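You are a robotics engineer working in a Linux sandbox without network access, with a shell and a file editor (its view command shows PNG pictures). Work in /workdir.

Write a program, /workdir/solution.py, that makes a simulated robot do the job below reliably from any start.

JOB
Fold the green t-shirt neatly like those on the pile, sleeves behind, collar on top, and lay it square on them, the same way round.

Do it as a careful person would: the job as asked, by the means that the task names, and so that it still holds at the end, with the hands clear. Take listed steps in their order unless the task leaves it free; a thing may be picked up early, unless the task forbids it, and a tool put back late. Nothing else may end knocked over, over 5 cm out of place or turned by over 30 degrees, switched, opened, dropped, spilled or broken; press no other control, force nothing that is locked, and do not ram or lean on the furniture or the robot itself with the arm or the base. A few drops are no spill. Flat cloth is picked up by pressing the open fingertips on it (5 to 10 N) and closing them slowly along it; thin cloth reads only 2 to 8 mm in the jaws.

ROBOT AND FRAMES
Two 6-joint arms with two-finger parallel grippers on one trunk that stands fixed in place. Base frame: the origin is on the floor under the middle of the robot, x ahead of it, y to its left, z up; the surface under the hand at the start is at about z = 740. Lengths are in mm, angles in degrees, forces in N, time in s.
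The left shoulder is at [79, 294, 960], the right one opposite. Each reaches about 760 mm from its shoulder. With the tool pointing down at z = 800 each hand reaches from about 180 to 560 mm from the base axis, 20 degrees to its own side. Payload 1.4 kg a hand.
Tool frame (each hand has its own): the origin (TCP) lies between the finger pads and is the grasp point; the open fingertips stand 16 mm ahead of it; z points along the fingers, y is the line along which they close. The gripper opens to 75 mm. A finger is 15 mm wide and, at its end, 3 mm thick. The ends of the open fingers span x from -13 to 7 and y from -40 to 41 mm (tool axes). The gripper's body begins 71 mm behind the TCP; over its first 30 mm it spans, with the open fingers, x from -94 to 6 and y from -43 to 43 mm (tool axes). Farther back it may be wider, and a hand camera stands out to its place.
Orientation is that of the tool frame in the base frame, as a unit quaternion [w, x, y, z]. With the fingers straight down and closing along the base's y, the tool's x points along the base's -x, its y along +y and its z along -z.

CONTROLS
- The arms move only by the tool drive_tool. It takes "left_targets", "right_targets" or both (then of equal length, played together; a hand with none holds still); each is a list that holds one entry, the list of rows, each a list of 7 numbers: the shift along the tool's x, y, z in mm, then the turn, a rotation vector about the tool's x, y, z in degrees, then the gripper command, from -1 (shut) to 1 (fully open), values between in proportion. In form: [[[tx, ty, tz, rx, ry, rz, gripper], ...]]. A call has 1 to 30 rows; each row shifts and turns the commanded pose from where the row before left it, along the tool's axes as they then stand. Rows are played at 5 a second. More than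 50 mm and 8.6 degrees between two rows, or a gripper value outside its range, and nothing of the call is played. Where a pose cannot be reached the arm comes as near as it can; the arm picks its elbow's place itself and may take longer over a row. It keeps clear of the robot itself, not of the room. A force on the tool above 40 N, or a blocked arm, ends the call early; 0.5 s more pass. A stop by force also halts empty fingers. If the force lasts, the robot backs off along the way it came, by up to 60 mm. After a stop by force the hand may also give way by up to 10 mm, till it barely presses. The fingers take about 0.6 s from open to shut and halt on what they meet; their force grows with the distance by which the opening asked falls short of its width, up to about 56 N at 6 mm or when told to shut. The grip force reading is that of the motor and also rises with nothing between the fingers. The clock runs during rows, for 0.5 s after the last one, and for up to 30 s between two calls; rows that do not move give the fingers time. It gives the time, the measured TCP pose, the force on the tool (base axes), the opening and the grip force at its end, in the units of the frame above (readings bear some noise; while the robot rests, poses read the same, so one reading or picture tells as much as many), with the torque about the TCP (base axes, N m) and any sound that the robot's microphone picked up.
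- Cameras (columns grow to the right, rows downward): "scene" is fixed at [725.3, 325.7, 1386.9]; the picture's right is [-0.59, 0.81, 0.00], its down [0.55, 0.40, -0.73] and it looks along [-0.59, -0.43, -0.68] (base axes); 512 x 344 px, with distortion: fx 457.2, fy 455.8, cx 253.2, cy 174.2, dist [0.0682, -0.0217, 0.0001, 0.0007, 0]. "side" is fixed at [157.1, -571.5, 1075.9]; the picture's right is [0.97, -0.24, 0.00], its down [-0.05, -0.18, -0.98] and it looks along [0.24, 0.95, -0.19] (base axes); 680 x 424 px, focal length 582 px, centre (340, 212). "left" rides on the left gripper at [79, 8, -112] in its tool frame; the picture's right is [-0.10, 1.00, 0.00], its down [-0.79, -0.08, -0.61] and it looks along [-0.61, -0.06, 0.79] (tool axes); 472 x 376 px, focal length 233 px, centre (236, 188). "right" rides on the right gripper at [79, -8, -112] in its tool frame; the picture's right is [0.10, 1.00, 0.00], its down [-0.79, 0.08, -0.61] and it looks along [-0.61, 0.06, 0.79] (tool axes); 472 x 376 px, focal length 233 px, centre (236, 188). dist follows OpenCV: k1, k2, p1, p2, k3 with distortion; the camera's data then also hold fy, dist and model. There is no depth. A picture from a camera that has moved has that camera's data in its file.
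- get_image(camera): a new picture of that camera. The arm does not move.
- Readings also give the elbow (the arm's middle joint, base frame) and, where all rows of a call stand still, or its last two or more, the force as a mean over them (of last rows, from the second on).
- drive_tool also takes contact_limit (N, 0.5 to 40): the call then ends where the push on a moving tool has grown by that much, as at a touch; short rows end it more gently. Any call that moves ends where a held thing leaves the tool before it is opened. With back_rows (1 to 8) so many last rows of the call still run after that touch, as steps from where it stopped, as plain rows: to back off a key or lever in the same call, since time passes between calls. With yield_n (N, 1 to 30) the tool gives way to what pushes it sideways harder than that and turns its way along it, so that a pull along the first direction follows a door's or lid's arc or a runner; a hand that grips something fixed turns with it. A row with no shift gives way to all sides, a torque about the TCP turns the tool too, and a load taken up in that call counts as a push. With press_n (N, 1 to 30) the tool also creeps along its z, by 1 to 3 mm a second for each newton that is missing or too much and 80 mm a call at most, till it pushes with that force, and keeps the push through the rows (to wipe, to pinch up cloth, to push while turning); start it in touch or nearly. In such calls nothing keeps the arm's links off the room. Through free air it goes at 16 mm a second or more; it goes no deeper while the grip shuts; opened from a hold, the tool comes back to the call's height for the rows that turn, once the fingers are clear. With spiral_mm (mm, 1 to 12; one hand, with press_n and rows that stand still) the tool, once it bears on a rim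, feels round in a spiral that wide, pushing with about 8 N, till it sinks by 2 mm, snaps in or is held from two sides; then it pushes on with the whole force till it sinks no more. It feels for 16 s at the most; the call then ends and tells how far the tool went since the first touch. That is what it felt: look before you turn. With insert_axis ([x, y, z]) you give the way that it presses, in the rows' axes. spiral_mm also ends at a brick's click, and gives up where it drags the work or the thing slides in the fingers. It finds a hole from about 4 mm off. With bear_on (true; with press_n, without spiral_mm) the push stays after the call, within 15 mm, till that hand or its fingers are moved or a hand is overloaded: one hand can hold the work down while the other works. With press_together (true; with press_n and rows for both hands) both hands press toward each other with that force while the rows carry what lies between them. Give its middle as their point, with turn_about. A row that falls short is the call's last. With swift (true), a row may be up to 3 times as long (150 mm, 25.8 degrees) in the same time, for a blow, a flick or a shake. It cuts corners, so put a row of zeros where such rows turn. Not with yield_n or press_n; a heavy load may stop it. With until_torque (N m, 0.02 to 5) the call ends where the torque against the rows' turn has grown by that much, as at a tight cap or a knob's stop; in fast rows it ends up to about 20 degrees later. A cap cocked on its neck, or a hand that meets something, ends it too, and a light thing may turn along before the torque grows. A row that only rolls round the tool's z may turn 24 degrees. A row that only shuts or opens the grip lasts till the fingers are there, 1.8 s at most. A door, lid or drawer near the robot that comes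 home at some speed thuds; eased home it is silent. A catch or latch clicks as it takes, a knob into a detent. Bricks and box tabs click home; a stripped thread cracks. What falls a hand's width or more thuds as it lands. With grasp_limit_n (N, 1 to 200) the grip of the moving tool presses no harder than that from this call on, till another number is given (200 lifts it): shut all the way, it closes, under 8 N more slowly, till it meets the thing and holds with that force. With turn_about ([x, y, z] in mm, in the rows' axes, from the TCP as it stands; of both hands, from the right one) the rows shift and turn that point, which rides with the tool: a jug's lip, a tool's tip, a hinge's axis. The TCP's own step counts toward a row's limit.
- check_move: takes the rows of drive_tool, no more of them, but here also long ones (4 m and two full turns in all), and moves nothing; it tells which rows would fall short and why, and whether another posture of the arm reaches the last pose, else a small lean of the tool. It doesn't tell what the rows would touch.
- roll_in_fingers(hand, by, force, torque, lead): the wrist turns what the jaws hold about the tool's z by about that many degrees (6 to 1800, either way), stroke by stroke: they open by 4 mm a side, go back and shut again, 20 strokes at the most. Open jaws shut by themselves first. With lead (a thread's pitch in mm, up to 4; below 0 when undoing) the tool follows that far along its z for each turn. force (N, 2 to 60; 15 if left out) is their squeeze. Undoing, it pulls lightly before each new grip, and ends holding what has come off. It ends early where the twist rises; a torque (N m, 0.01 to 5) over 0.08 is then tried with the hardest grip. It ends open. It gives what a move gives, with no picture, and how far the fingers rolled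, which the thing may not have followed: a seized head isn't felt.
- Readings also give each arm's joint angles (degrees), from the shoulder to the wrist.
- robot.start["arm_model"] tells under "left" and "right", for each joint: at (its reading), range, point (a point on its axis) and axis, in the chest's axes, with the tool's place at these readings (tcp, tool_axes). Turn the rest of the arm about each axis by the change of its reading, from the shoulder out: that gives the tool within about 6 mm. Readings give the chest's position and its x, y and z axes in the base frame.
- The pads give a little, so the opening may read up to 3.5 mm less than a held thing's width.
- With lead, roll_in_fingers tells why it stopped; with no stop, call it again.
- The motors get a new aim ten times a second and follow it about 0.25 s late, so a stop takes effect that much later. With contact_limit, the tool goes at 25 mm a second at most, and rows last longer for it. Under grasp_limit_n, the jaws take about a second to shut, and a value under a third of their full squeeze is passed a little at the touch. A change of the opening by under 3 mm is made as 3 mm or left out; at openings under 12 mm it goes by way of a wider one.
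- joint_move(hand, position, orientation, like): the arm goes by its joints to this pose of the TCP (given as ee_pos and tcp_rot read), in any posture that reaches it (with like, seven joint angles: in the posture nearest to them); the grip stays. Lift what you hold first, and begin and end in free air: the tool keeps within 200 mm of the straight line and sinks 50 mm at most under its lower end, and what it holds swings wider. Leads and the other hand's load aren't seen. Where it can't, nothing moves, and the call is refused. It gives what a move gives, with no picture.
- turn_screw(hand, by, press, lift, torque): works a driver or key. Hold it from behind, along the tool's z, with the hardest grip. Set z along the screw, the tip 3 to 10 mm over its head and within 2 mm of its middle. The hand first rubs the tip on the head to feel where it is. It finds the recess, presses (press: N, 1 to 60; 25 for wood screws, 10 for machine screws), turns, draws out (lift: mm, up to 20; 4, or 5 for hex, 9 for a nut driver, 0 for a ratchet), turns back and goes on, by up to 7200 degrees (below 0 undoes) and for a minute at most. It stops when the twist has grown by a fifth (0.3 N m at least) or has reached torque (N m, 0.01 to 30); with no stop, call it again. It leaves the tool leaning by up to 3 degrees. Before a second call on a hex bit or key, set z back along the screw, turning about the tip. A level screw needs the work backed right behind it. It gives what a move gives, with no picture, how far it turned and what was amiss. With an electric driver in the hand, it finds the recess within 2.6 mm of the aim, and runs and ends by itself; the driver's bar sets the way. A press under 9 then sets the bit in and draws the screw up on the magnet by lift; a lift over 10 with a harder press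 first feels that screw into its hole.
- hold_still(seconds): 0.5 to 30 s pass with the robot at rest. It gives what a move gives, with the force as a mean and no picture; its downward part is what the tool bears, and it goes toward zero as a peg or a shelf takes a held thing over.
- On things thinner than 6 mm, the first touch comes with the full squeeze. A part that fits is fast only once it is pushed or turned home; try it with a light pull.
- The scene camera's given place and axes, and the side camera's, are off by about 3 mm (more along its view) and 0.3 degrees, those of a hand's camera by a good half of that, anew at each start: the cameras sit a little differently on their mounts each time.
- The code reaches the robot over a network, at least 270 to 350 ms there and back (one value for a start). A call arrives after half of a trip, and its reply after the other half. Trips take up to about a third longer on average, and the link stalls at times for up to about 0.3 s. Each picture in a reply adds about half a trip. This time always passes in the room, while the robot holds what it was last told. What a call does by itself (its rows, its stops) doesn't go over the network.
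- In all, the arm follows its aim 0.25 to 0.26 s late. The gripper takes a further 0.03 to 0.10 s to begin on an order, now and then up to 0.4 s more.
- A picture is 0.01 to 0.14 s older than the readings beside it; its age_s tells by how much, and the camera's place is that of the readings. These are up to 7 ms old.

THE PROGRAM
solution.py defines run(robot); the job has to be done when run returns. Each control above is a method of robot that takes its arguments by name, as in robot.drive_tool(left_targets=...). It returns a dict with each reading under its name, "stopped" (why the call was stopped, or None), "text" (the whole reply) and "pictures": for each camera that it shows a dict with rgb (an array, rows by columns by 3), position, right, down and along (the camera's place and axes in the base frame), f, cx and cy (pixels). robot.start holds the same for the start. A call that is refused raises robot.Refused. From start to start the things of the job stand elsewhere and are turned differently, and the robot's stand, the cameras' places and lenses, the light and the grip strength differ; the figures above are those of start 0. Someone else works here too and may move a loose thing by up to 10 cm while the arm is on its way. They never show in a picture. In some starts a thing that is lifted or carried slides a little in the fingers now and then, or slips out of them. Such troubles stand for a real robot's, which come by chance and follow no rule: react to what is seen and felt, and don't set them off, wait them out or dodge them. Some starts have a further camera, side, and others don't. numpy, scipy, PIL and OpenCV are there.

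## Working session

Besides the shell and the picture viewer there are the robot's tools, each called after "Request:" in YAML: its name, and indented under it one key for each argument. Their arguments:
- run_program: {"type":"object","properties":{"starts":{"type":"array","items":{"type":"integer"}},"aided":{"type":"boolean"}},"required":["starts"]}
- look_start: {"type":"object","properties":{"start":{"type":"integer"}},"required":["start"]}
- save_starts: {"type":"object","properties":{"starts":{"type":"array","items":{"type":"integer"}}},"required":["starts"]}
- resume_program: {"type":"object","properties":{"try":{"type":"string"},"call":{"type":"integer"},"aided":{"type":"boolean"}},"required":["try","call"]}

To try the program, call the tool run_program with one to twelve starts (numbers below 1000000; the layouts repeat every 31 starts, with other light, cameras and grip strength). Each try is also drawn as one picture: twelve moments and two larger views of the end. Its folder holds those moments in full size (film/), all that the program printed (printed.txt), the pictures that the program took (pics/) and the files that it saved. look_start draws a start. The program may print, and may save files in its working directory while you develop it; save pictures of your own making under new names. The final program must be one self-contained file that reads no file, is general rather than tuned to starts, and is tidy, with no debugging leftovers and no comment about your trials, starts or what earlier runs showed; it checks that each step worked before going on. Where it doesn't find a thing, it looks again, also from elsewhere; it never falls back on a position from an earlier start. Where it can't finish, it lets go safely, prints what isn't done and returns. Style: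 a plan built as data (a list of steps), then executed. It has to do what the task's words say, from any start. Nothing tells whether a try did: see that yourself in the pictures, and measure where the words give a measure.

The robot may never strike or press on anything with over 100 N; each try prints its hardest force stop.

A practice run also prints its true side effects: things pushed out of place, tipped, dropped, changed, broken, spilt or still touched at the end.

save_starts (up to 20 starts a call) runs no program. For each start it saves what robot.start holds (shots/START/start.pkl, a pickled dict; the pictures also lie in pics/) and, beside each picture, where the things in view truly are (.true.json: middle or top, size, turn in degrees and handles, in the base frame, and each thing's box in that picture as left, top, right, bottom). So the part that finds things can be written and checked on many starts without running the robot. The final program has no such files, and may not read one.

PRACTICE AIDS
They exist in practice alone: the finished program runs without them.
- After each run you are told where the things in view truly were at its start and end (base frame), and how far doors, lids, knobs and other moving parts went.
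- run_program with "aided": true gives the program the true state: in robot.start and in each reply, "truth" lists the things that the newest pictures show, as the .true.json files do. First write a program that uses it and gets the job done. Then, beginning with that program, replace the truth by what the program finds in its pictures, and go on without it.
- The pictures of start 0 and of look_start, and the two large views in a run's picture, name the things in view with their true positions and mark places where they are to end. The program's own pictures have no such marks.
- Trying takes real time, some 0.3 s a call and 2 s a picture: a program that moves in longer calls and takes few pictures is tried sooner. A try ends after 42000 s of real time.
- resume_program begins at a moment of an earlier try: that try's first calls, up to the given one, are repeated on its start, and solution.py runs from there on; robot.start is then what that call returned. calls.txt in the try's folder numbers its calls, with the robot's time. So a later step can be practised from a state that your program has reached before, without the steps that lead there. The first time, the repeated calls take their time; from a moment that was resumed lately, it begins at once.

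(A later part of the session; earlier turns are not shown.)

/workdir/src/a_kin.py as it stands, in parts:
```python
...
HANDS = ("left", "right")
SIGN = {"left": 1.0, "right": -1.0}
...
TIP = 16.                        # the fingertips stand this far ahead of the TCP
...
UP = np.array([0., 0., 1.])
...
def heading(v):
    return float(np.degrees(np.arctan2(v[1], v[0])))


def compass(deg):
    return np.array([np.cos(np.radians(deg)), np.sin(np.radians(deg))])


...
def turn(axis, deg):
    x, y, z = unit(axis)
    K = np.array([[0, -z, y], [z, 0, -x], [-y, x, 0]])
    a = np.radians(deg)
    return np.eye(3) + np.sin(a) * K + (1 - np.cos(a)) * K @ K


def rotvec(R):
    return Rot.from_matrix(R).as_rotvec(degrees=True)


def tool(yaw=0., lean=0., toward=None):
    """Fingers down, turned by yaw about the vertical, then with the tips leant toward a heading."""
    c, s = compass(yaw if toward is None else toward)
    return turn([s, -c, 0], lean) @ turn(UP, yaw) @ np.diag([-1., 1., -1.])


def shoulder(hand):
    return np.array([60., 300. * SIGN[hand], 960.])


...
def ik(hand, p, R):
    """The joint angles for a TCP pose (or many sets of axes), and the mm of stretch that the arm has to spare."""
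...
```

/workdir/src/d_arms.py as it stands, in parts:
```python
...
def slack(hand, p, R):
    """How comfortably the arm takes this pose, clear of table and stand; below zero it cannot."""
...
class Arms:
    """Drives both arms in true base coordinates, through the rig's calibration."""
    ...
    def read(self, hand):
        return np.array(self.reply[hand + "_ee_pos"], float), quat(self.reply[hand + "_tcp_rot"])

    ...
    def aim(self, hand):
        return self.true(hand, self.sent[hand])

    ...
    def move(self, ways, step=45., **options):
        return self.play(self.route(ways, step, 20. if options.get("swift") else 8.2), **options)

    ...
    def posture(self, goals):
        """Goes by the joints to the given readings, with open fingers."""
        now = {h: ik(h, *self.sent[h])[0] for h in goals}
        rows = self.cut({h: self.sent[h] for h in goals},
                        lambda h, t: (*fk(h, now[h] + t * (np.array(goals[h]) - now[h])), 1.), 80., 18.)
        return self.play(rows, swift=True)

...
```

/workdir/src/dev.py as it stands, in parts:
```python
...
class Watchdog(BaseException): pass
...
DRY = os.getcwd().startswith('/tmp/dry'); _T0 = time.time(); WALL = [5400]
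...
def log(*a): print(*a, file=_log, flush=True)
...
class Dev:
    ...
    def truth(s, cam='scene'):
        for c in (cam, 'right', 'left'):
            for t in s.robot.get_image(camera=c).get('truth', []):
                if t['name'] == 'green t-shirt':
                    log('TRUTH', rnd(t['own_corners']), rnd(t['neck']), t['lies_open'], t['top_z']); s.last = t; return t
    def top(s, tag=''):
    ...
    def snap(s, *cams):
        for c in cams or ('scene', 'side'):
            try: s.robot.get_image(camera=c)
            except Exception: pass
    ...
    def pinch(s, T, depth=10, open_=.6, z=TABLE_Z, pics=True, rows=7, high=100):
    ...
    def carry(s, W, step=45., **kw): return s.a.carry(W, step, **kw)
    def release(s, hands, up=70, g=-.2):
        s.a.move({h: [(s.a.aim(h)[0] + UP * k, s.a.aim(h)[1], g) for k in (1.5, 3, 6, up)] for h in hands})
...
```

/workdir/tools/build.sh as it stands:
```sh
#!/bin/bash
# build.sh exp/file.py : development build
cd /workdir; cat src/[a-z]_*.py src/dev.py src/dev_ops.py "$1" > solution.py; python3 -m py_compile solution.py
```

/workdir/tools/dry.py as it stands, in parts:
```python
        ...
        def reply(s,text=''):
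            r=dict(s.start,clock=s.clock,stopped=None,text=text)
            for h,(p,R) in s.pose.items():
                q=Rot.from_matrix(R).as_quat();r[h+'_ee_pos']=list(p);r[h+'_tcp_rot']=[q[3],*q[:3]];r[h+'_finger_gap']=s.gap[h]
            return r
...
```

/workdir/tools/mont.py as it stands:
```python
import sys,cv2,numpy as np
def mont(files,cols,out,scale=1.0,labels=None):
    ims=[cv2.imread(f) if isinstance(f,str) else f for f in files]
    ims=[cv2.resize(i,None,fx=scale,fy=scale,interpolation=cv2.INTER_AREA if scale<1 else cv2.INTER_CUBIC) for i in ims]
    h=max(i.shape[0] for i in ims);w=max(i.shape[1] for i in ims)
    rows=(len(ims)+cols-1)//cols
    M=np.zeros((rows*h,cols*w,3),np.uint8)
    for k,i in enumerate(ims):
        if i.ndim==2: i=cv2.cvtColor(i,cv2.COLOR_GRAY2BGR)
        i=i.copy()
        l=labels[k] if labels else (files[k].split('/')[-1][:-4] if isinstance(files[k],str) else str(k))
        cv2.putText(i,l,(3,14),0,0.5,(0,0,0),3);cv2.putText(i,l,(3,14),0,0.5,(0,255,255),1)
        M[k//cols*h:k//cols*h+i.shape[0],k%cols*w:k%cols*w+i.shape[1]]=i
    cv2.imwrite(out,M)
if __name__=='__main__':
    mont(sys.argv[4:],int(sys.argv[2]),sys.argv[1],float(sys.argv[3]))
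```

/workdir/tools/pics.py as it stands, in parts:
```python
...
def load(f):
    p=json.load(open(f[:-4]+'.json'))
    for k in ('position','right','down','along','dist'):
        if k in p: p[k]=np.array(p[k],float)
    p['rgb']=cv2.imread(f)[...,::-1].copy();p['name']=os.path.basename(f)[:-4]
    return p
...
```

View /workdir/v/a.png

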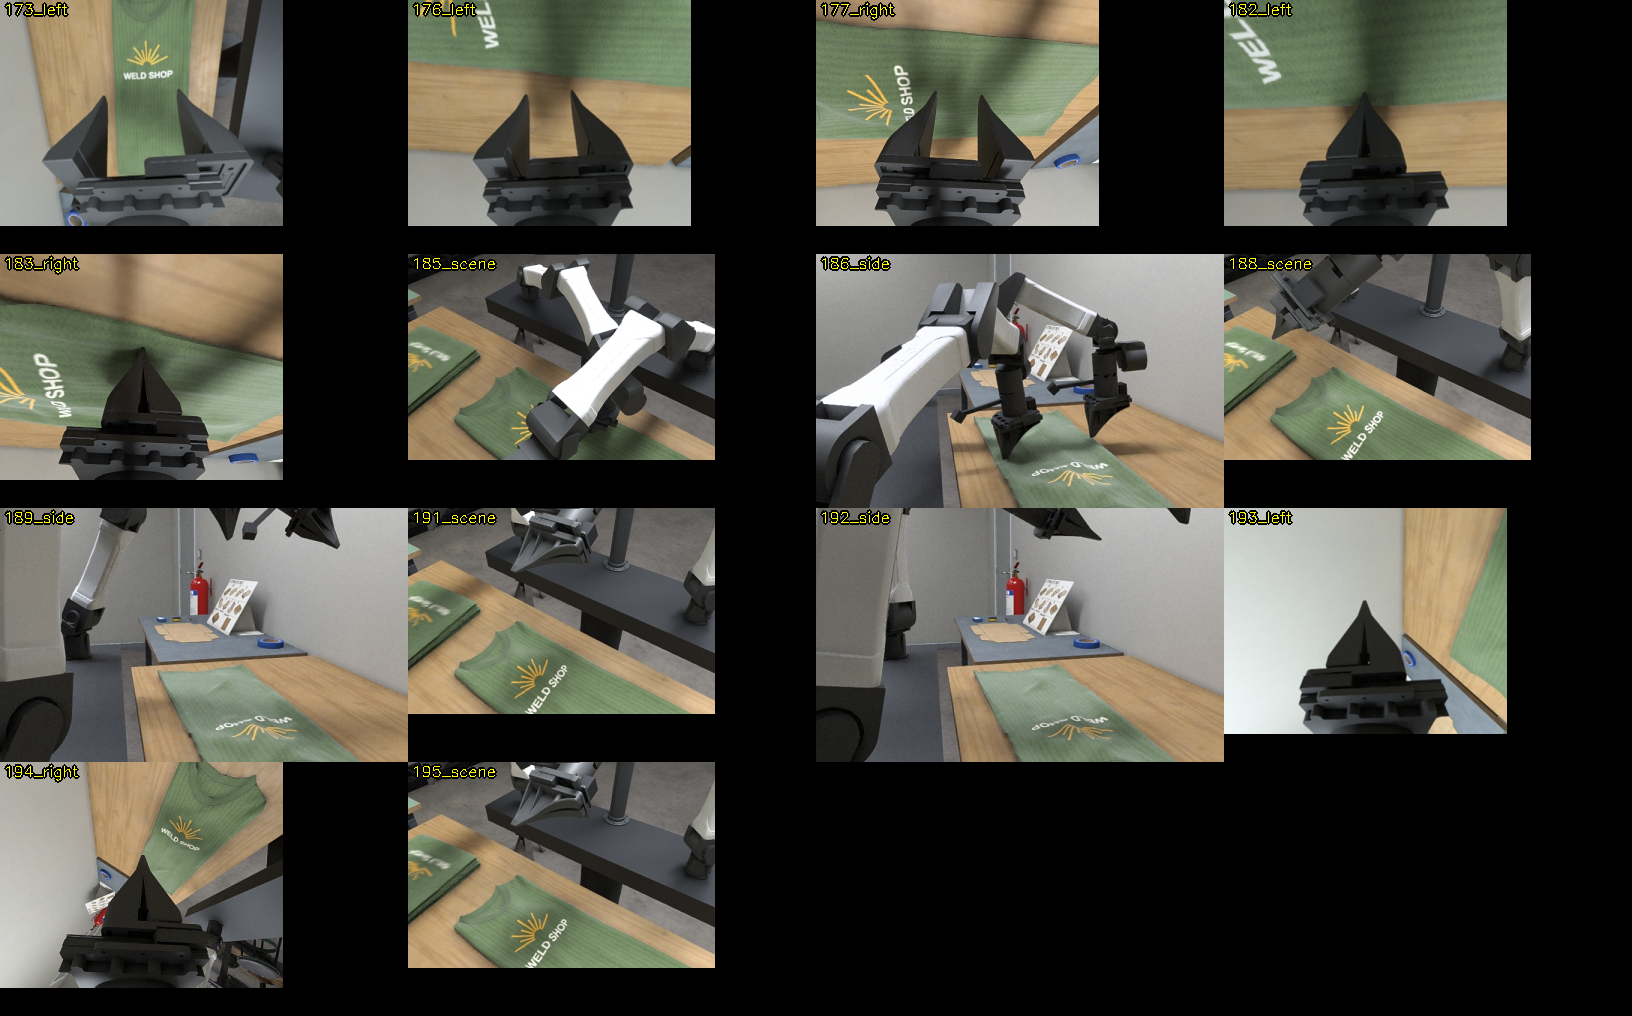

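```bash
cd /workdir; cat > exp/e11.py <<'EOF'
def bones(hand,p,R):
    q=ik(hand,p,R)[0];a2,a3,a4=np.radians(np.cumsum(q[1:4]));Z=turn(UP,-SIGN[hand]*q[0])
    j2=np.array([20.,0,0]);e=j2+264*np.array([np.sin(a2),0,np.cos(a2)]);e2=e+60*np.array([-np.cos(a3),0,np.sin(a3)])
    j4=e2+245*np.array([np.sin(a3),0,np.cos(a3)]);j5=j4+74*np.array([np.sin(a4),0,np.cos(a4)])
    return np.array([shoulder(hand)+Z@v for v in (j2,e,e2,j4,j5)]+[p+R@[-44,0,-80],p])
def apart(L,Rr):
    f=lambda B:np.vstack([np.linspace(a,b,6) for a,b in zip(B,B[1:])])
    return np.linalg.norm(f(L)[:,None]-f(Rr),axis=-1).min()
@guarded
def run(robot):
    WALL[0]=1500
    d=Dev(robot,'018_start0');a=d.a;rng=np.random.default_rng(0);out=[]
    a.posture({h:[0,5,75,84,90,0] for h in HANDS})
    for k in range(40000):
        pr=rng.uniform([250,-350,746],[560,250,1000]);pl=pr+np.r_[rng.uniform(100,330)*compass(rng.uniform(-20,150)),rng.uniform(-60,60)]
        if rng.random()<.3: pr[2]+=150;pl[2]+=150
        P={'left':pl,'right':pr};R={}
        for h in HANDS:
            o=heading(P[h]-shoulder(h));R[h]=tool(o+rng.uniform(-100,100),rng.uniform(0,55),o+rng.normal(0,45))
        if min(slack(h,P[h],R[h]) for h in HANDS)<3: continue
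        s=apart(*[bones(h,P[h],R[h]) for h in HANDS])
        if not 90<s<210: continue
        rows={}
        for h in HANDS:
            p0,R0=a.sent[h];rows[h+'_targets']=[[[float(v) for v in (*R0.T@(P[h]-p0),*rotvec(R0.T@R[h]),1)]]]
        try: t=robot.check_move(**rows)['text'] if not DRY else ''
        except robot.Refused as e: t='REFUSED '+str(e)
        out.append((P,R,s,t))
        if len(out)%50==0: pickle.dump(out,open('meet.pkl','wb'))
        if len(out)>=600 or time.time()-_T0>420: break
    pickle.dump(out,open('meet.pkl','wb'));log(len(out),k)
EOF
tools/build.sh exp/e11.py; python3 tools/dry.py 0; tail -4 /tmp/dry/x_start0/log.txt; grep -c . runs/018_start0/calls.txt
```

```text
0 sim 2 cpu 1.4 0 slack
resumed 018_start0 0.0 [[0, 0, 0], [0, 0, 0]] {'left': 1.0, 'right': 1.0}
  1.6s real   0 rows 4 [''] | l [359, 290, 1084] lean 17 err [0, 0, 0] F [0, 0, -2] gap 75.0 | r [354, -304, 1081] lean 15 err [0, 0, 0] F [1, 0, 0] gap 75.0
600 3537
wall 1
164
```

Request:
resume_program:
  try: "018_start0"
  call: 164
  aided: true

```text
start 0: the program ran to its end; ended at 370 s after 601 calls; force stops 0; side effects: none; picture: runs/019_start0/film.png
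truly, at the start (base frame, mm): green t-shirt middle [424.0, 78.0, 761.0], its own corners (two of the hem, then the upper outer ends) [[334.0, 193.0, 741.0], [448.0, 83.0, 745.0], [302.0, 122.0, 744.0], [417.0, 260.0, 741.0]], the middle of its top edge [537.0, 116.0, 741.0], 24% lying open
truly, at the end (base frame, mm): green t-shirt middle [415.0, 129.0, 747.0], its own corners (two of the hem, then the upper outer ends) [[483.0, 496.0, 742.0], [366.0, 477.0, 742.0], [440.0, -67.0, 756.0], [359.0, 1.0, 741.0]], the middle of its top edge [433.0, -171.0, 742.0], 52% lying open; folded green t-shirt middle [508.0, -434.0, 769.0], turned -84.0 degrees; folded green t-shirt middle [511.0, -424.0, 749.0], turned -86.0 degrees
```

```bash
cd /workdir; cat runs/019_start0/log.txt; python3 - <<'EOF'
import pickle,collections,re
o=pickle.load(open('runs/019_start0/meet.pkl','rb'))
print(len(o))
c=collections.Counter(re.sub(r'-?[\d.]+','#',t)[:300] for *_,t in o)
for k,v in c.most_common(8): print(v,repr(k))
print([t for *_,t in o if 'meet' in t][:2])
EOF
```

```text
resumed 018_start0 175.9 [[0, 4, 6], [1, -4, 0]] {'left': -1, 'right': -1}
178.4s real   2 rows 7 ['stops so far: 1'] | l [358, 287, 1084] lean 17 err [-1, -3, 0] F [-5, -1, -5] gap 74.9 | r [358, -299, 1080] lean 15 err [4, 5, -1] F [0, 0, -2] gap 75.0
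600 3537
wall 287
600
509 'every row is in reach'
45 'left hand would fall short: row # (row #: the arm would meet the other arm; short by # mm and # degrees; another posture of the arm reaches the last pose)\nright hand would fall short: row # (row #: the arm would meet the other arm; short by # mm and # degrees; another posture of the arm reaches the '
15 'left hand would fall short: row # (row #: the arm would meet the other arm; short by # mm and # degrees; another posture of the arm reaches the last pose)'
13 'right hand would fall short: row # (row #: the arm would meet the other arm; short by # mm and # degrees; another posture of the arm reaches the last pose)'
7 "left hand would fall short: row # (row #: the arm would meet the robot's body; short by # mm and # degrees; no clear posture reaches the last pose from here; it does with the tool turned by [#, #, #] degrees about the base axes)"
5 "left hand would fall short: row # (row #: the arm would meet the robot's body; short by # mm and # degrees; no clear posture reaches the last pose from here)"
3 'right hand would fall short: row # (row #: joint # at its end (# is at the shoulder); short by # mm and # degrees; another posture of the arm reaches the last pose)'
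1 "right hand would fall short: row # (row #: the arm would meet the robot's body; short by # mm and # degrees; no clear posture reaches the last pose from here; it does with the tool turned by [#, #, #] degrees about the base axes)"
['right hand would fall short: row 1 (row 1: the arm would meet the other arm; short by 11.0 mm and 1.0 degrees; another posture of the arm reaches the last pose)', "left hand would fall short: row 1 (row 1: the arm would meet the robot's body; short by 5.0 mm and 1.0 degrees; no clear posture reaches the last pose from here; it does with the tool turned by [-10.0, 11.0, -1.0] degrees about the base axes)"]
```

```bash
cd /workdir; cat > /tmp/t.py <<'EOF'
exec(open('/workdir/src/a_kin.py').read());exec(open('/workdir/src/d_arms.py').read())
src=open('/workdir/exp/e11.py').read();exec(src[:src.index('@guarded')])
import pickle,re
o=pickle.load(open('runs/019_start0/meet.pkl','rb'))
s=np.array([x[2] for x in o]);m=np.array(['other arm' in x[3] for x in o])
for a in range(90,210,10): k=(s>=a)&(s<a+10);print(a,k.sum(),m[k].sum())
names='up off fore wr hand fing'.split()
for P,R,s,t in sorted(o,key=lambda x:-x[2]):
    if 'other arm' in t and s>112:
        B=[bones(h,P[h],R[h]) for h in HANDS];f=lambda B:np.vstack([np.linspace(a,b,6) for a,b in zip(B,B[1:])])
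        D=np.linalg.norm(f(B[0])[:,None]-f(B[1]),axis=-1);i,j=np.unravel_index(D.argmin(),D.shape)
        print(int(s),names[i//6],i%6,names[j//6],j%6,re.findall(r'(left|right) hand.*?short by ([\d.]+)',t))
for P,R,s,t in o:
    if 'body' in t:
        h=t.split()[0];B=bones(h,P[h],R[h]);print(h,P[h].round(),'j4',B[3].round(),'j5',B[4].round(),'cam',(P[h]+R[h]@[79,0,-112]).round(),re.findall(r'short by ([\d.]+)',t))
EOF
python3 /tmp/t.py
```

```text
90 34 27
100 44 15
110 50 16
120 56 12
130 48 1
140 58 1
150 51 1
160 54 0
170 51 0
180 53 0
190 44 0
200 57 0
153 fing 5 fing 2 [('right', '8.0')]
140 hand 5 wr 5 [('left', '18.0'), ('right', '4.0')]
132 fore 2 wr 3 [('left', '6.0')]
129 wr 5 hand 4 [('left', '13.0'), ('right', '26.0')]
127 wr 4 wr 5 [('left', '3.0')]
125 hand 3 wr 5 [('right', '15.0')]
125 wr 1 fore 5 [('left', '20.0'), ('right', '12.0')]
124 hand 5 fing 4 [('left', '9.0')]
122 hand 2 wr 4 [('left', '23.0'), ('right', '8.0')]
121 fore 3 fore 5 [('right', '105.0')]
121 wr 5 hand 2 [('left', '4.0')]
120 fore 4 hand 1 [('left', '32.0'), ('right', '22.0')]
120 hand 3 fing 5 [('left', '7.0'), ('right', '11.0')]
120 wr 5 wr 5 [('left', '15.0'), ('right', '11.0')]
120 wr 5 hand 2 [('left', '11.0')]
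119 fore 2 wr 3 [('left', '13.0'), ('right', '11.0')]
119 fore 3 fore 5 [('left', '76.0'), ('right', '61.0')]
119 fore 4 hand 2 [('left', '16.0'), ('right', '32.0')]
119 fore 2 fore 5 [('left', '184.0'), ('right', '96.0')]
117 hand 5 hand 5 [('right', '5.0')]
116 hand 1 wr 5 [('left', '22.0'), ('right', '27.0')]
116 fing 3 hand 5 [('left', '13.0'), ('right', '10.0')]
115 fing 5 fing 4 [('right', '7.0')]
113 fing 5 fing 5 [('left', '17.0'), ('right', '11.0')]
113 fore 3 fore 5 [('left', '12.0')]
112 fore 5 wr 5 [('left', '35.0'), ('right', '25.0')]
112 hand 3 wr 5 [('left', '29.0'), ('right', '17.0')]
112 hand 5 hand 1 [('left', '7.0')]
112 hand 3 fing 2 [('left', '7.0')]
left [204. 201. 825.] j4 [ 220.  244. 1064.] j5 [225. 242. 990.] cam [142. 152. 937.] ['5.0']
left [210. -87. 816.] j4 [ 169.  -86. 1057.] j5 [170. -90. 983.] cam [287. -57. 925.] ['50.0']
left [142. 166. 881.] j4 [ 102.  193. 1120.] j5 [ 111.  170. 1050.] cam [118. 273. 963.] ['23.0']
left [123. -76. 859.] j4 [  86.  -69. 1099.] j5 [  87.  -86. 1027.] cam [ 97.  24. 949.] ['71.0']
left [138.  66. 835.] j4 [  99.   74. 1076.] j5 [ 102.   59. 1003.] cam [ 38. 126. 906.] ['80.0']
left [159. 113. 875.] j4 [ 127.  140. 1117.] j5 [ 134.  124. 1045.] cam [209. 203. 966.] ['20.0']
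left [184. 195. 880.] j4 [ 232.  189. 1119.] j5 [ 232.  189. 1045.] cam [127. 252. 991.] ['3.0']
right [281. 170. 831.] j4 [ 190.  151. 1051.] j5 [196. 174. 981.] cam [279.  79. 933.] ['11.0']
left [  35. -137.  884.] j4 [  39.   15. 1077.] j5 [  35.  -29. 1018.] cam [-70. -83. 953.] ['138.0']
left [ 143. -121.  875.] j4 [  99. -166. 1110.] j5 [  99. -163. 1036.] cam [179. -63. 995.] ['28.0']
left [256. -97. 810.] j4 [ 229.   16. 1026.] j5 [246. -13. 960.] cam [344. -10. 868.] ['14.0']
left [132. 215. 818.] j4 [ 111.  215. 1062.] j5 [118. 203. 989.] cam [133. 313. 914.] ['89.0']
left [  39. -140.  947.] j4 [  61.    2. 1146.] j5 [  61.  -42. 1086.] cam [ -54.  -80. 1027.] ['118.0']
left [234. 311. 872.] j4 [ 220.  204. 1080.] j5 [ 220.  204. 1006.] cam [127. 286. 954.] ['32.0']
```

```bash
cd /workdir; cat > /tmp/t.py <<'EOF'
exec(open('/workdir/src/a_kin.py').read());exec(open('/workdir/src/d_arms.py').read())
src=open('/workdir/exp/e11.py').read();exec(src[:src.index('@guarded')])
def pose(xy,R,dz=0): return np.array([*xy,740+dz])-TIP*R[:,2],R
def ease(h,xy,R): return min(slack(h,*pose(xy,R,dz)) for dz in (-3,45))
def gapb(l,r): return min(apart(bones('left',*pose(*l,dz)),bones('right',*pose(*r,dz))) for dz in (0,60))
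for mid,th in (((418,165),0),((418,100),0),((418,220),0),((440,165),10),((450,165),20),((450,220),20),((470,200),30)):
    l=np.array(mid)+118*compass(th);r=np.array(mid)-118*compass(th);print('mid',mid,th)
    for off in (0,15,30,45):
        best=[]
        for yl in (th-off,th,th+off):
          for ll in np.arange(-20,50,5.):
            Rl=tool(yl,ll)
            if ease('left',l,Rl)<3: continue
            for lr in np.arange(-20,50,5.):
                Rr=tool(th+off,lr)
                if ease('right',r,Rr)>3: best.append((int(gapb((l,Rl),(r,Rr))),yl,ll,lr))
        print('  off',off,max(best) if best else None,max([b for b in best if abs(b[2])<=20 and abs(b[3])<=30] or [0]))
    print('  tilted',[int(gapb((l,tool(th,5)),(r,tool(th+20,k,80)))) for k in (20,30,40,50)],[int(ease('right',r,tool(th+20,k,80))) for k in (20,30,40,50)])
EOF
python3 /tmp/t.py
```

```text
mid (418, 165) 0
  off 0 None 0
  off 15 None 0
  off 30 (131, -30, np.float64(25.0), np.float64(15.0)) (128, -30, np.float64(20.0), np.float64(15.0))
  off 45 (216, -45, np.float64(40.0), np.float64(40.0)) (170, -45, np.float64(20.0), np.float64(30.0))
  tilted [133, 169, 202, 225] [9, 8, 6, 3]
mid (418, 100) 0
  off 0 (106, 0, np.float64(15.0), np.float64(5.0)) (106, 0, np.float64(15.0), np.float64(5.0))
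  off 15 (105, -15, np.float64(20.0), np.float64(5.0)) (105, -15, np.float64(20.0), np.float64(5.0))
  off 30 (141, -30, np.float64(25.0), np.float64(15.0)) (141, -30, np.float64(20.0), np.float64(15.0))
  off 45 (237, -45, np.float64(30.0), np.float64(40.0)) (199, -45, np.float64(20.0), np.float64(30.0))
  tilted [147, 172, 191, 208] [9, 8, 6, 3]
mid (418, 220) 0
  off 0 None 0
  off 15 None 0
  off 30 None 0
  off 45 (185, -45, np.float64(40.0), np.float64(40.0)) (141, -45, np.float64(20.0), np.float64(30.0))
  tilted [114, 155, 193, 218] [5, 8, 6, 3]
mid (440, 165) 10
  off 0 (143, 10, np.float64(25.0), np.float64(20.0)) (138, 10, np.float64(20.0), np.float64(20.0))
  off 15 (187, -5, np.float64(30.0), np.float64(30.0)) (171, -5, np.float64(20.0), np.float64(30.0))
  off 30 (227, -20, np.float64(30.0), np.float64(40.0)) (188, -20, np.float64(20.0), np.float64(30.0))
  off 45 (237, -35, np.float64(30.0), np.float64(40.0)) (199, -35, np.float64(20.0), np.float64(30.0))
  tilted [142, 167, 187, 203] [25, 20, 13, 5]
mid (450, 165) 20
  off 0 (214, 20, np.float64(30.0), np.float64(40.0)) (188, 20, np.float64(20.0), np.float64(30.0))
  off 15 (234, 5, np.float64(25.0), np.float64(40.0)) (207, 5, np.float64(20.0), np.float64(30.0))
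  off 30 (240, -10, np.float64(20.0), np.float64(40.0)) (221, -10, np.float64(20.0), np.float64(30.0))
  off 45 (240, -25, np.float64(15.0), np.float64(40.0)) (230, -25, np.float64(20.0), np.float64(30.0))
  tilted [168, 190, 207, 224] [28, 21, 13, 2]
mid (450, 220) 20
  off 0 (187, 20, np.float64(40.0), np.float64(40.0)) (159, 20, np.float64(20.0), np.float64(30.0))
  off 15 (210, 5, np.float64(30.0), np.float64(40.0)) (179, 5, np.float64(20.0), np.float64(30.0))
  off 30 (230, -10, np.float64(30.0), np.float64(40.0)) (194, -10, np.float64(20.0), np.float64(30.0))
  off 45 (238, -25, np.float64(25.0), np.float64(40.0)) (204, -25, np.float64(20.0), np.float64(30.0))
  tilted [153, 185, 208, 226] [8, 21, 13, 2]
mid (470, 200) 30
  off 0 (226, 30, np.float64(25.0), np.float64(40.0)) (203, 30, np.float64(20.0), np.float64(30.0))
  off 15 (240, 15, np.float64(20.0), np.float64(40.0)) (221, 15, np.float64(20.0), np.float64(30.0))
  off 30 (241, 0, np.float64(15.0), np.float64(40.0)) (233, 0, np.float64(20.0), np.float64(30.0))
  off 45 (240, -15, np.float64(15.0), np.float64(40.0)) (237, -15, np.float64(20.0), np.float64(30.0))
  tilted [179, 201, 217, 234] [14, 20, 10, 0]
```

```bash
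cd /workdir; cat >> src/dev_ops.py <<'EOF'
def bones(hand,p,R):
    q=ik(hand,p,R)[0];a2,a3,a4=np.radians(np.cumsum(q[1:4]));Z=turn(UP,-SIGN[hand]*q[0])
    j2=np.array([20.,0,0]);e=j2+264*np.array([np.sin(a2),0,np.cos(a2)]);e2=e+60*np.array([-np.cos(a3),0,np.sin(a3)])
    j4=e2+245*np.array([np.sin(a3),0,np.cos(a3)]);j5=j4+74*np.array([np.sin(a4),0,np.cos(a4)])
    return np.array([shoulder(hand)+Z@v for v in (j2,e,e2,j4,j5)]+[p+R@[-44,0,-80],p])
def apart(L,Rr):
    f=lambda B:np.vstack([np.linspace(a,b,6) for a,b in zip(B,B[1:])])
    return np.linalg.norm(f(L)[:,None]-f(Rr),axis=-1).min()
_play2=Arms.play
def _checked(self,paths,**kw):
    n=max(map(len,paths.values()));g=lambda h,i:(paths[h][min(i,len(paths[h])-1)] if h in paths else self.sent[h])[:2]
    c=min(apart(*[bones(h,*g(h,i)) for h in HANDS]) for i in range(n))
    if c<150: log('NEAR',int(c))
    ok=_play2(self,paths,**kw)
    if not ok and 'other arm' in self.reply['text']: raise Watchdog()
    return ok
Arms.play=_checked
def pair(d,path,D,**k):
    """path: (x,y,z,heading of the collar side)"""
    return d.carry({h:[(*(np.array(w[:2])+SIGN[h]*D/2*compass(w[3]+90)),w[2],d.yaw[h]+w[3]-d.head0) for w in path] for h in HANDS},**k)
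EOF
cat > exp/e10.py <<'EOF'
@guarded
def run(robot):
    WALL[0]=2400
    d=Dev(robot,'017_start0');a=d.a;d.head0=-90;d.period=360
    d.pinch({'right':((303,165),0)},open_=.2)
    a.move({'right':[(np.array([303,160,765.]),tool(15,38,75),None)]})
    d.pinch({'left':((533,165),0)},open_=.2)
    D=240;Rr=lambda y:tool(y,38,75)
    a.move({'left':[(np.array([538,165,800.]),tool(0,10),None),(np.array([538,100,880.]),tool(0,25,-15),None)],'right':[(np.array([298,165,800.]),Rr(15),None),(np.array([300,100,880.]),tool(15,35,65),None)]});d.snap()
    pair(d,[(418,-40,1040,-80),(425,-50,1135,-65)],D);d.snap()
    pair(d,[(440,-70,1140,-35),(450,-90,1140,0)],D);d.snap('scene','side','left','right');d.truth()
EOF
tools/build.sh exp/e10.py; python3 tools/dry.py 0; cat /tmp/dry/x_start0/log.txt
```

```text
0 sim 23 cpu 0.3 0 slack
resumed 017_start0 0.0 [[0, 0, 0], [0, 0, 0]] {'left': 1.0, 'right': 1.0}
  1.8s real   0 rows 5 [''] | l [372, 395, 1092] lean 17 err [0, 0, 0] F [0, 0, -2] gap 75.0
pinch right [303, 165] asked 0 yaw 12 lean 10.0
  3.4s real   0 rows 4 [''] | r [300, 164, 856] lean 11 err [0, 0, 0] F [1, 0, 0] gap 45.0
  5.0s real   0 rows 4 [''] | r [300, 164, 746] lean 9 err [0, 0, 0] F [1, 0, 0] gap 45.0
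  7.4s real   0 rows 8 [''] | r [300, 164, 746] lean 9 err [0, 0, 0] F [1, 0, 0] gap 6.0
  9.2s real   0 rows 5 [''] | r [303, 160, 765] lean 37 err [0, 0, 0] F [1, 0, 0] gap 6.0
pinch left [533, 165] asked 0 yaw 0 lean 5.0
 11.0s real   0 rows 5 [''] | l [532, 165, 856] lean 7 err [0, 0, 0] F [0, 0, -2] gap 45.0
 12.6s real   0 rows 4 [''] | l [532, 165, 746] lean 4 err [0, 0, 0] F [0, 0, -2] gap 45.0
 15.0s real   0 rows 8 [''] | l [532, 165, 746] lean 4 err [0, 0, 0] F [0, 0, -2] gap 6.0
 16.8s real   0 rows 5 [''] | l [538, 100, 880] lean 25 err [0, 0, 0] F [0, 0, -2] gap 6.0 | r [300, 100, 880] lean 35 err [0, 0, 0] F [1, 0, 0] gap 6.0
 19.6s real   0 rows 10 [''] | l [534, 1, 1135] lean 58 err [0, 0, 0] F [0, 0, -2] gap 6.0 | r [316, -101, 1135] lean 35 err [0, 0, 0] F [1, 0, 0] gap 6.0
 23.0s real   0 rows 13 [''] | l [450, 30, 1140] lean 64 err [0, 0, 0] F [0, 0, -2] gap 6.0 | r [450, -210, 1140] lean 33 err [0, 0, 0] F [1, 0, 0] gap 6.0
TRUTH [[334, 193, 741], [448, 83, 745], [302, 122, 744], [417, 260, 741]] [537, 116, 741] 0.24 818.0
wall 0
```

Request:
resume_program:
  try: "017_start0"
  call: 143
  aided: true

```text
start 0: the program ran to its end; ended at 186 s after 24 calls; force stops 0; side effects: shop tee is still touched; picture: runs/020_start0/film.png
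truly, at the start (base frame, mm): green t-shirt middle [424.0, 78.0, 761.0], its own corners (two of the hem, then the upper outer ends) [[334.0, 193.0, 741.0], [448.0, 83.0, 745.0], [302.0, 122.0, 744.0], [417.0, 260.0, 741.0]], the middle of its top edge [537.0, 116.0, 741.0], 24% lying open
truly, at the end (base frame, mm): green t-shirt middle [466.0, -85.0, 957.0], its own corners (two of the hem, then the upper outer ends) [[466.0, 22.0, 800.0], [416.0, -206.0, 810.0], [461.0, -213.0, 822.0], [477.0, -11.0, 842.0]], the middle of its top edge [479.0, -59.0, 790.0], 10% lying open; folded green t-shirt middle [508.0, -434.0, 769.0], turned -84.0 degrees
```

```bash
cd /workdir; cat runs/020_start0/log.txt; python3 tools/mont.py v/a.png 4 .6 $(ls runs/020_start0/pics/*.png | tail -13 | head -12)
```

```text
resumed 017_start0 154.8 [[2, 0, -1], [4, 0, -2]] {'left': 1.0, 'right': 1.0}
156.8s real   1 rows 4  | l [375, 394, 1090] lean 16 err [3, -2, -2] F [6, 3, 6] gap 75.0
pinch right [303, 165] asked 0 yaw 12 lean 10.0
158.9s real   1 rows 6  | r [301, 165, 855] lean 11 err [1, 1, -1] F [-6, -11, -3] gap 45.0
160.5s real   9 rows 4  | r [304, 168, 763] lean 10 err [4, 4, 17] F [5, 9, 6] gap 45.0
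163.9s real  66 rows 8  | r [304, 169, 763] lean 10 err [4, 5, 17] F [-4, -8, 4] gap 3.0
166.2s real  52 rows 5  | r [306, 162, 767] lean 37 err [3, 2, 2] F [3, 5, 0] gap 3.0
pinch left [533, 165] asked 0 yaw 0 lean 5.0
168.3s real  54 rows 5  | l [535, 161, 865] lean 8 err [4, -4, 9] F [-12, 4, 0] gap 45.0
169.9s real  38 rows 4  | l [536, 161, 762] lean 6 err [5, -4, 16] F [-3, 0, 5] gap 45.0
172.8s real  60 rows 8  | l [536, 161, 763] lean 6 err [5, -4, 17] F [3, -2, 4] gap 6.1
175.3s real  33 rows 5  | l [535, 101, 871] lean 22 err [-3, 1, -9] F [3, 0, -1] gap 5.9 | r [303, 102, 877] lean 35 err [3, 2, -3] F [3, 4, -2] gap 3.0
179.1s real  58 rows 10  | l [532, -2, 1122] lean 55 err [-1, -2, -13] F [2, 0, 1] gap 5.9 | r [320, -101, 1132] lean 35 err [4, 0, -3] F [-4, 0, -8] gap 3.0
183.5s real  79 rows 13  | l [453, 27, 1133] lean 63 err [2, -3, -7] F [2, 0, -1] gap 5.7 | r [448, -208, 1139] lean 33 err [-2, 2, -1] F [-5, 0, -6] gap 3.0
TRUTH [[466, 22, 800], [419, -203, 810], [462, -212, 822], [477, -11, 842]] [478, -59, 790] 0.1 1139.0
wall 562
```

View /workdir/v/a.png

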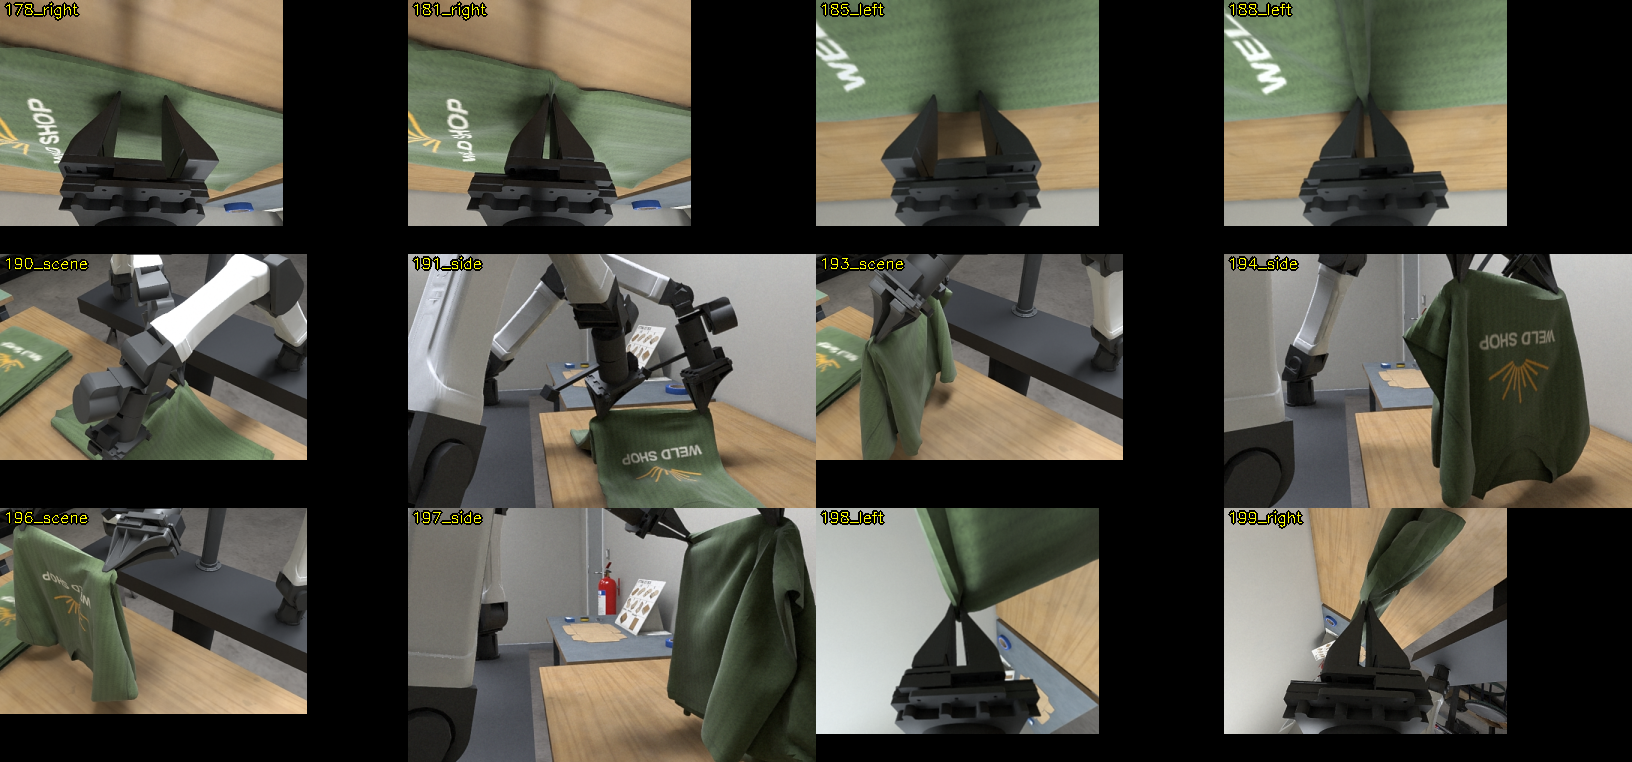

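```bash
cd /workdir; python3 tools/mont.py v/a.png 2 1.1 runs/020_start0/pics/{194_side,197_side,196_scene,181_right}.png
```

```text
(no output)
```

View /workdir/v/a.png

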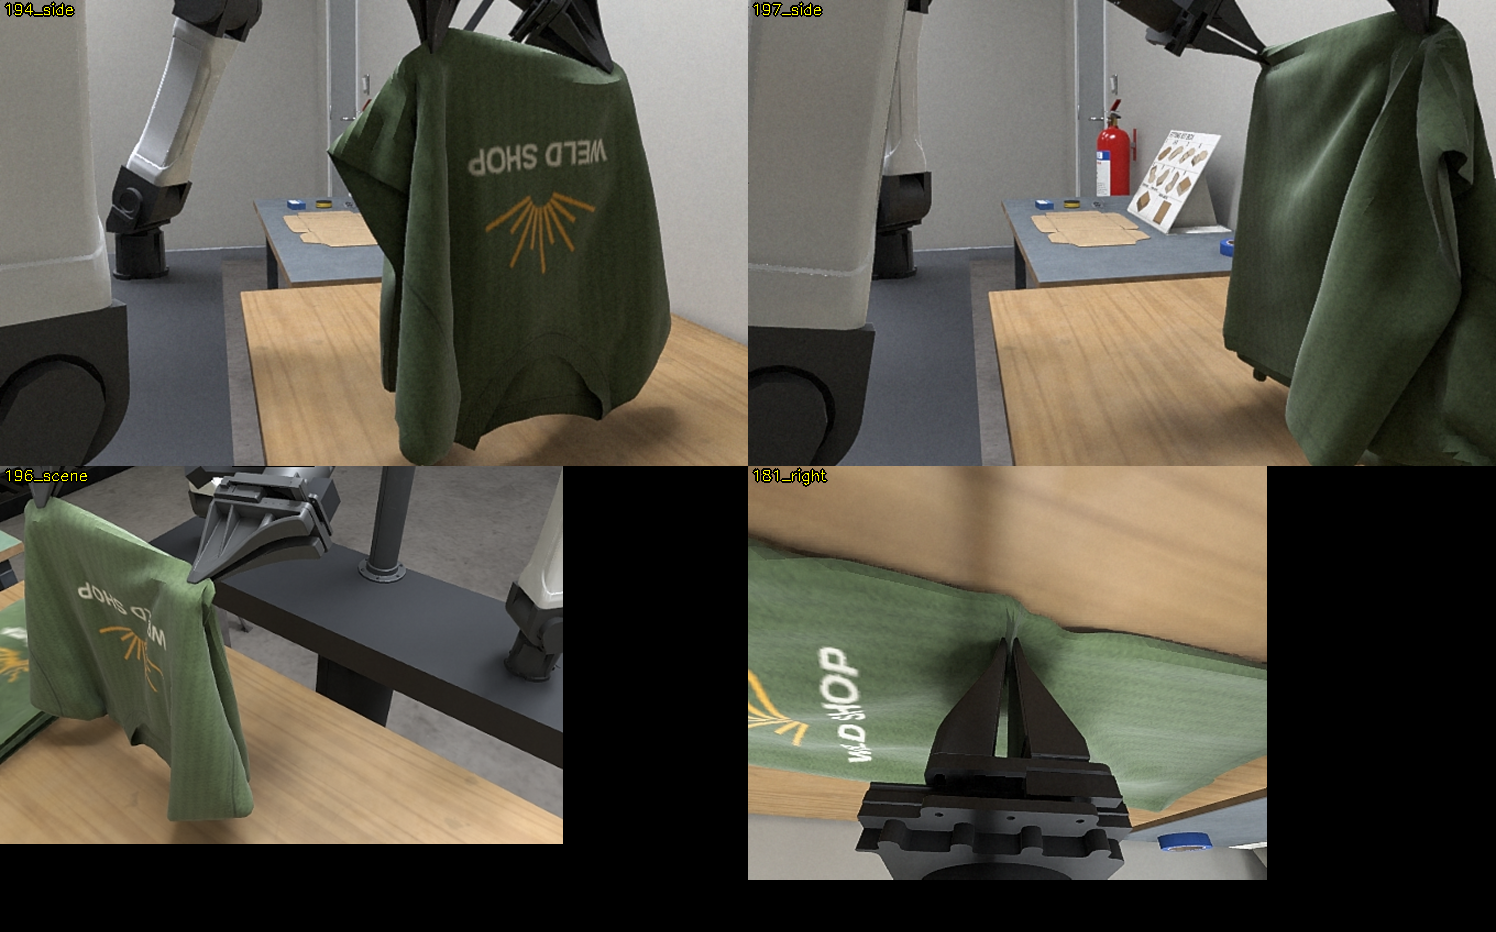

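```bash
cd /workdir
cat > exp/e12.py <<'EOF'
@guarded
def run(robot):
    WALL[0]=2400
    d=Dev(robot,'017_start0');a=d.a
    for L,R,depth,op in (((335,420),(490,-60),22,.2),((505,420),(340,-60),10,1.),((505,290),(490,60),22,1.),((335,290),(335,60),32,.2)):
        log('TEST',depth,op)
        d.pinch({'left':(L,0),'right':(R,0)},open_=op,depth=depth,pics=False,high=60)
        a.move({h:[(a.aim(h)[0]+UP*(depth+25),a.aim(h)[1],None)] for h in HANDS});d.snap('left','right')
        d.release(HANDS,up=40,g=.2)
    d.top()
EOF
tools/build.sh exp/e12.py; python3 tools/dry.py 0; grep -E "NEAR|SLACK|pinch|Error" /tmp/dry/x_start0/log.txt
```

```text
0 sim 36 cpu 0.9 0 slack
pinch left [335, 420] asked 0 yaw -1 lean 0.0
pinch right [490, -60] asked 0 yaw 0 lean 5.0
pinch left [505, 420] asked 0 yaw 0 lean 0.0
pinch right [340, -60] asked 0 yaw 0 lean 0.0
pinch left [505, 290] asked 0 yaw -1 lean 0.0
pinch right [490, 60] asked 0 yaw 0 lean 25.0
pinch left [335, 290] asked 0 yaw -2 lean 0.0
pinch right [335, 60] asked 0 yaw 2 lean 0.0
```

Request:
resume_program:
  try: "017_start0"
  call: 143
  aided: true

```text
start 0: the program ran to its end; ended at 203 s after 38 calls; force stops 3, the hardest at 59 N; side effects: none; picture: runs/021_start0/film.png
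truly, at the start (base frame, mm): green t-shirt middle [424.0, 78.0, 761.0], its own corners (two of the hem, then the upper outer ends) [[334.0, 193.0, 741.0], [448.0, 83.0, 745.0], [302.0, 122.0, 744.0], [417.0, 260.0, 741.0]], the middle of its top edge [537.0, 116.0, 741.0], 24% lying open
truly, at the end (base frame, mm): green t-shirt middle [417.0, 140.0, 749.0], its own corners (two of the hem, then the upper outer ends) [[492.0, 461.0, 742.0], [362.0, 458.0, 742.0], [465.0, -29.0, 759.0], [373.0, 19.0, 741.0]], the middle of its top edge [466.0, -126.0, 742.0], 44% lying open
```

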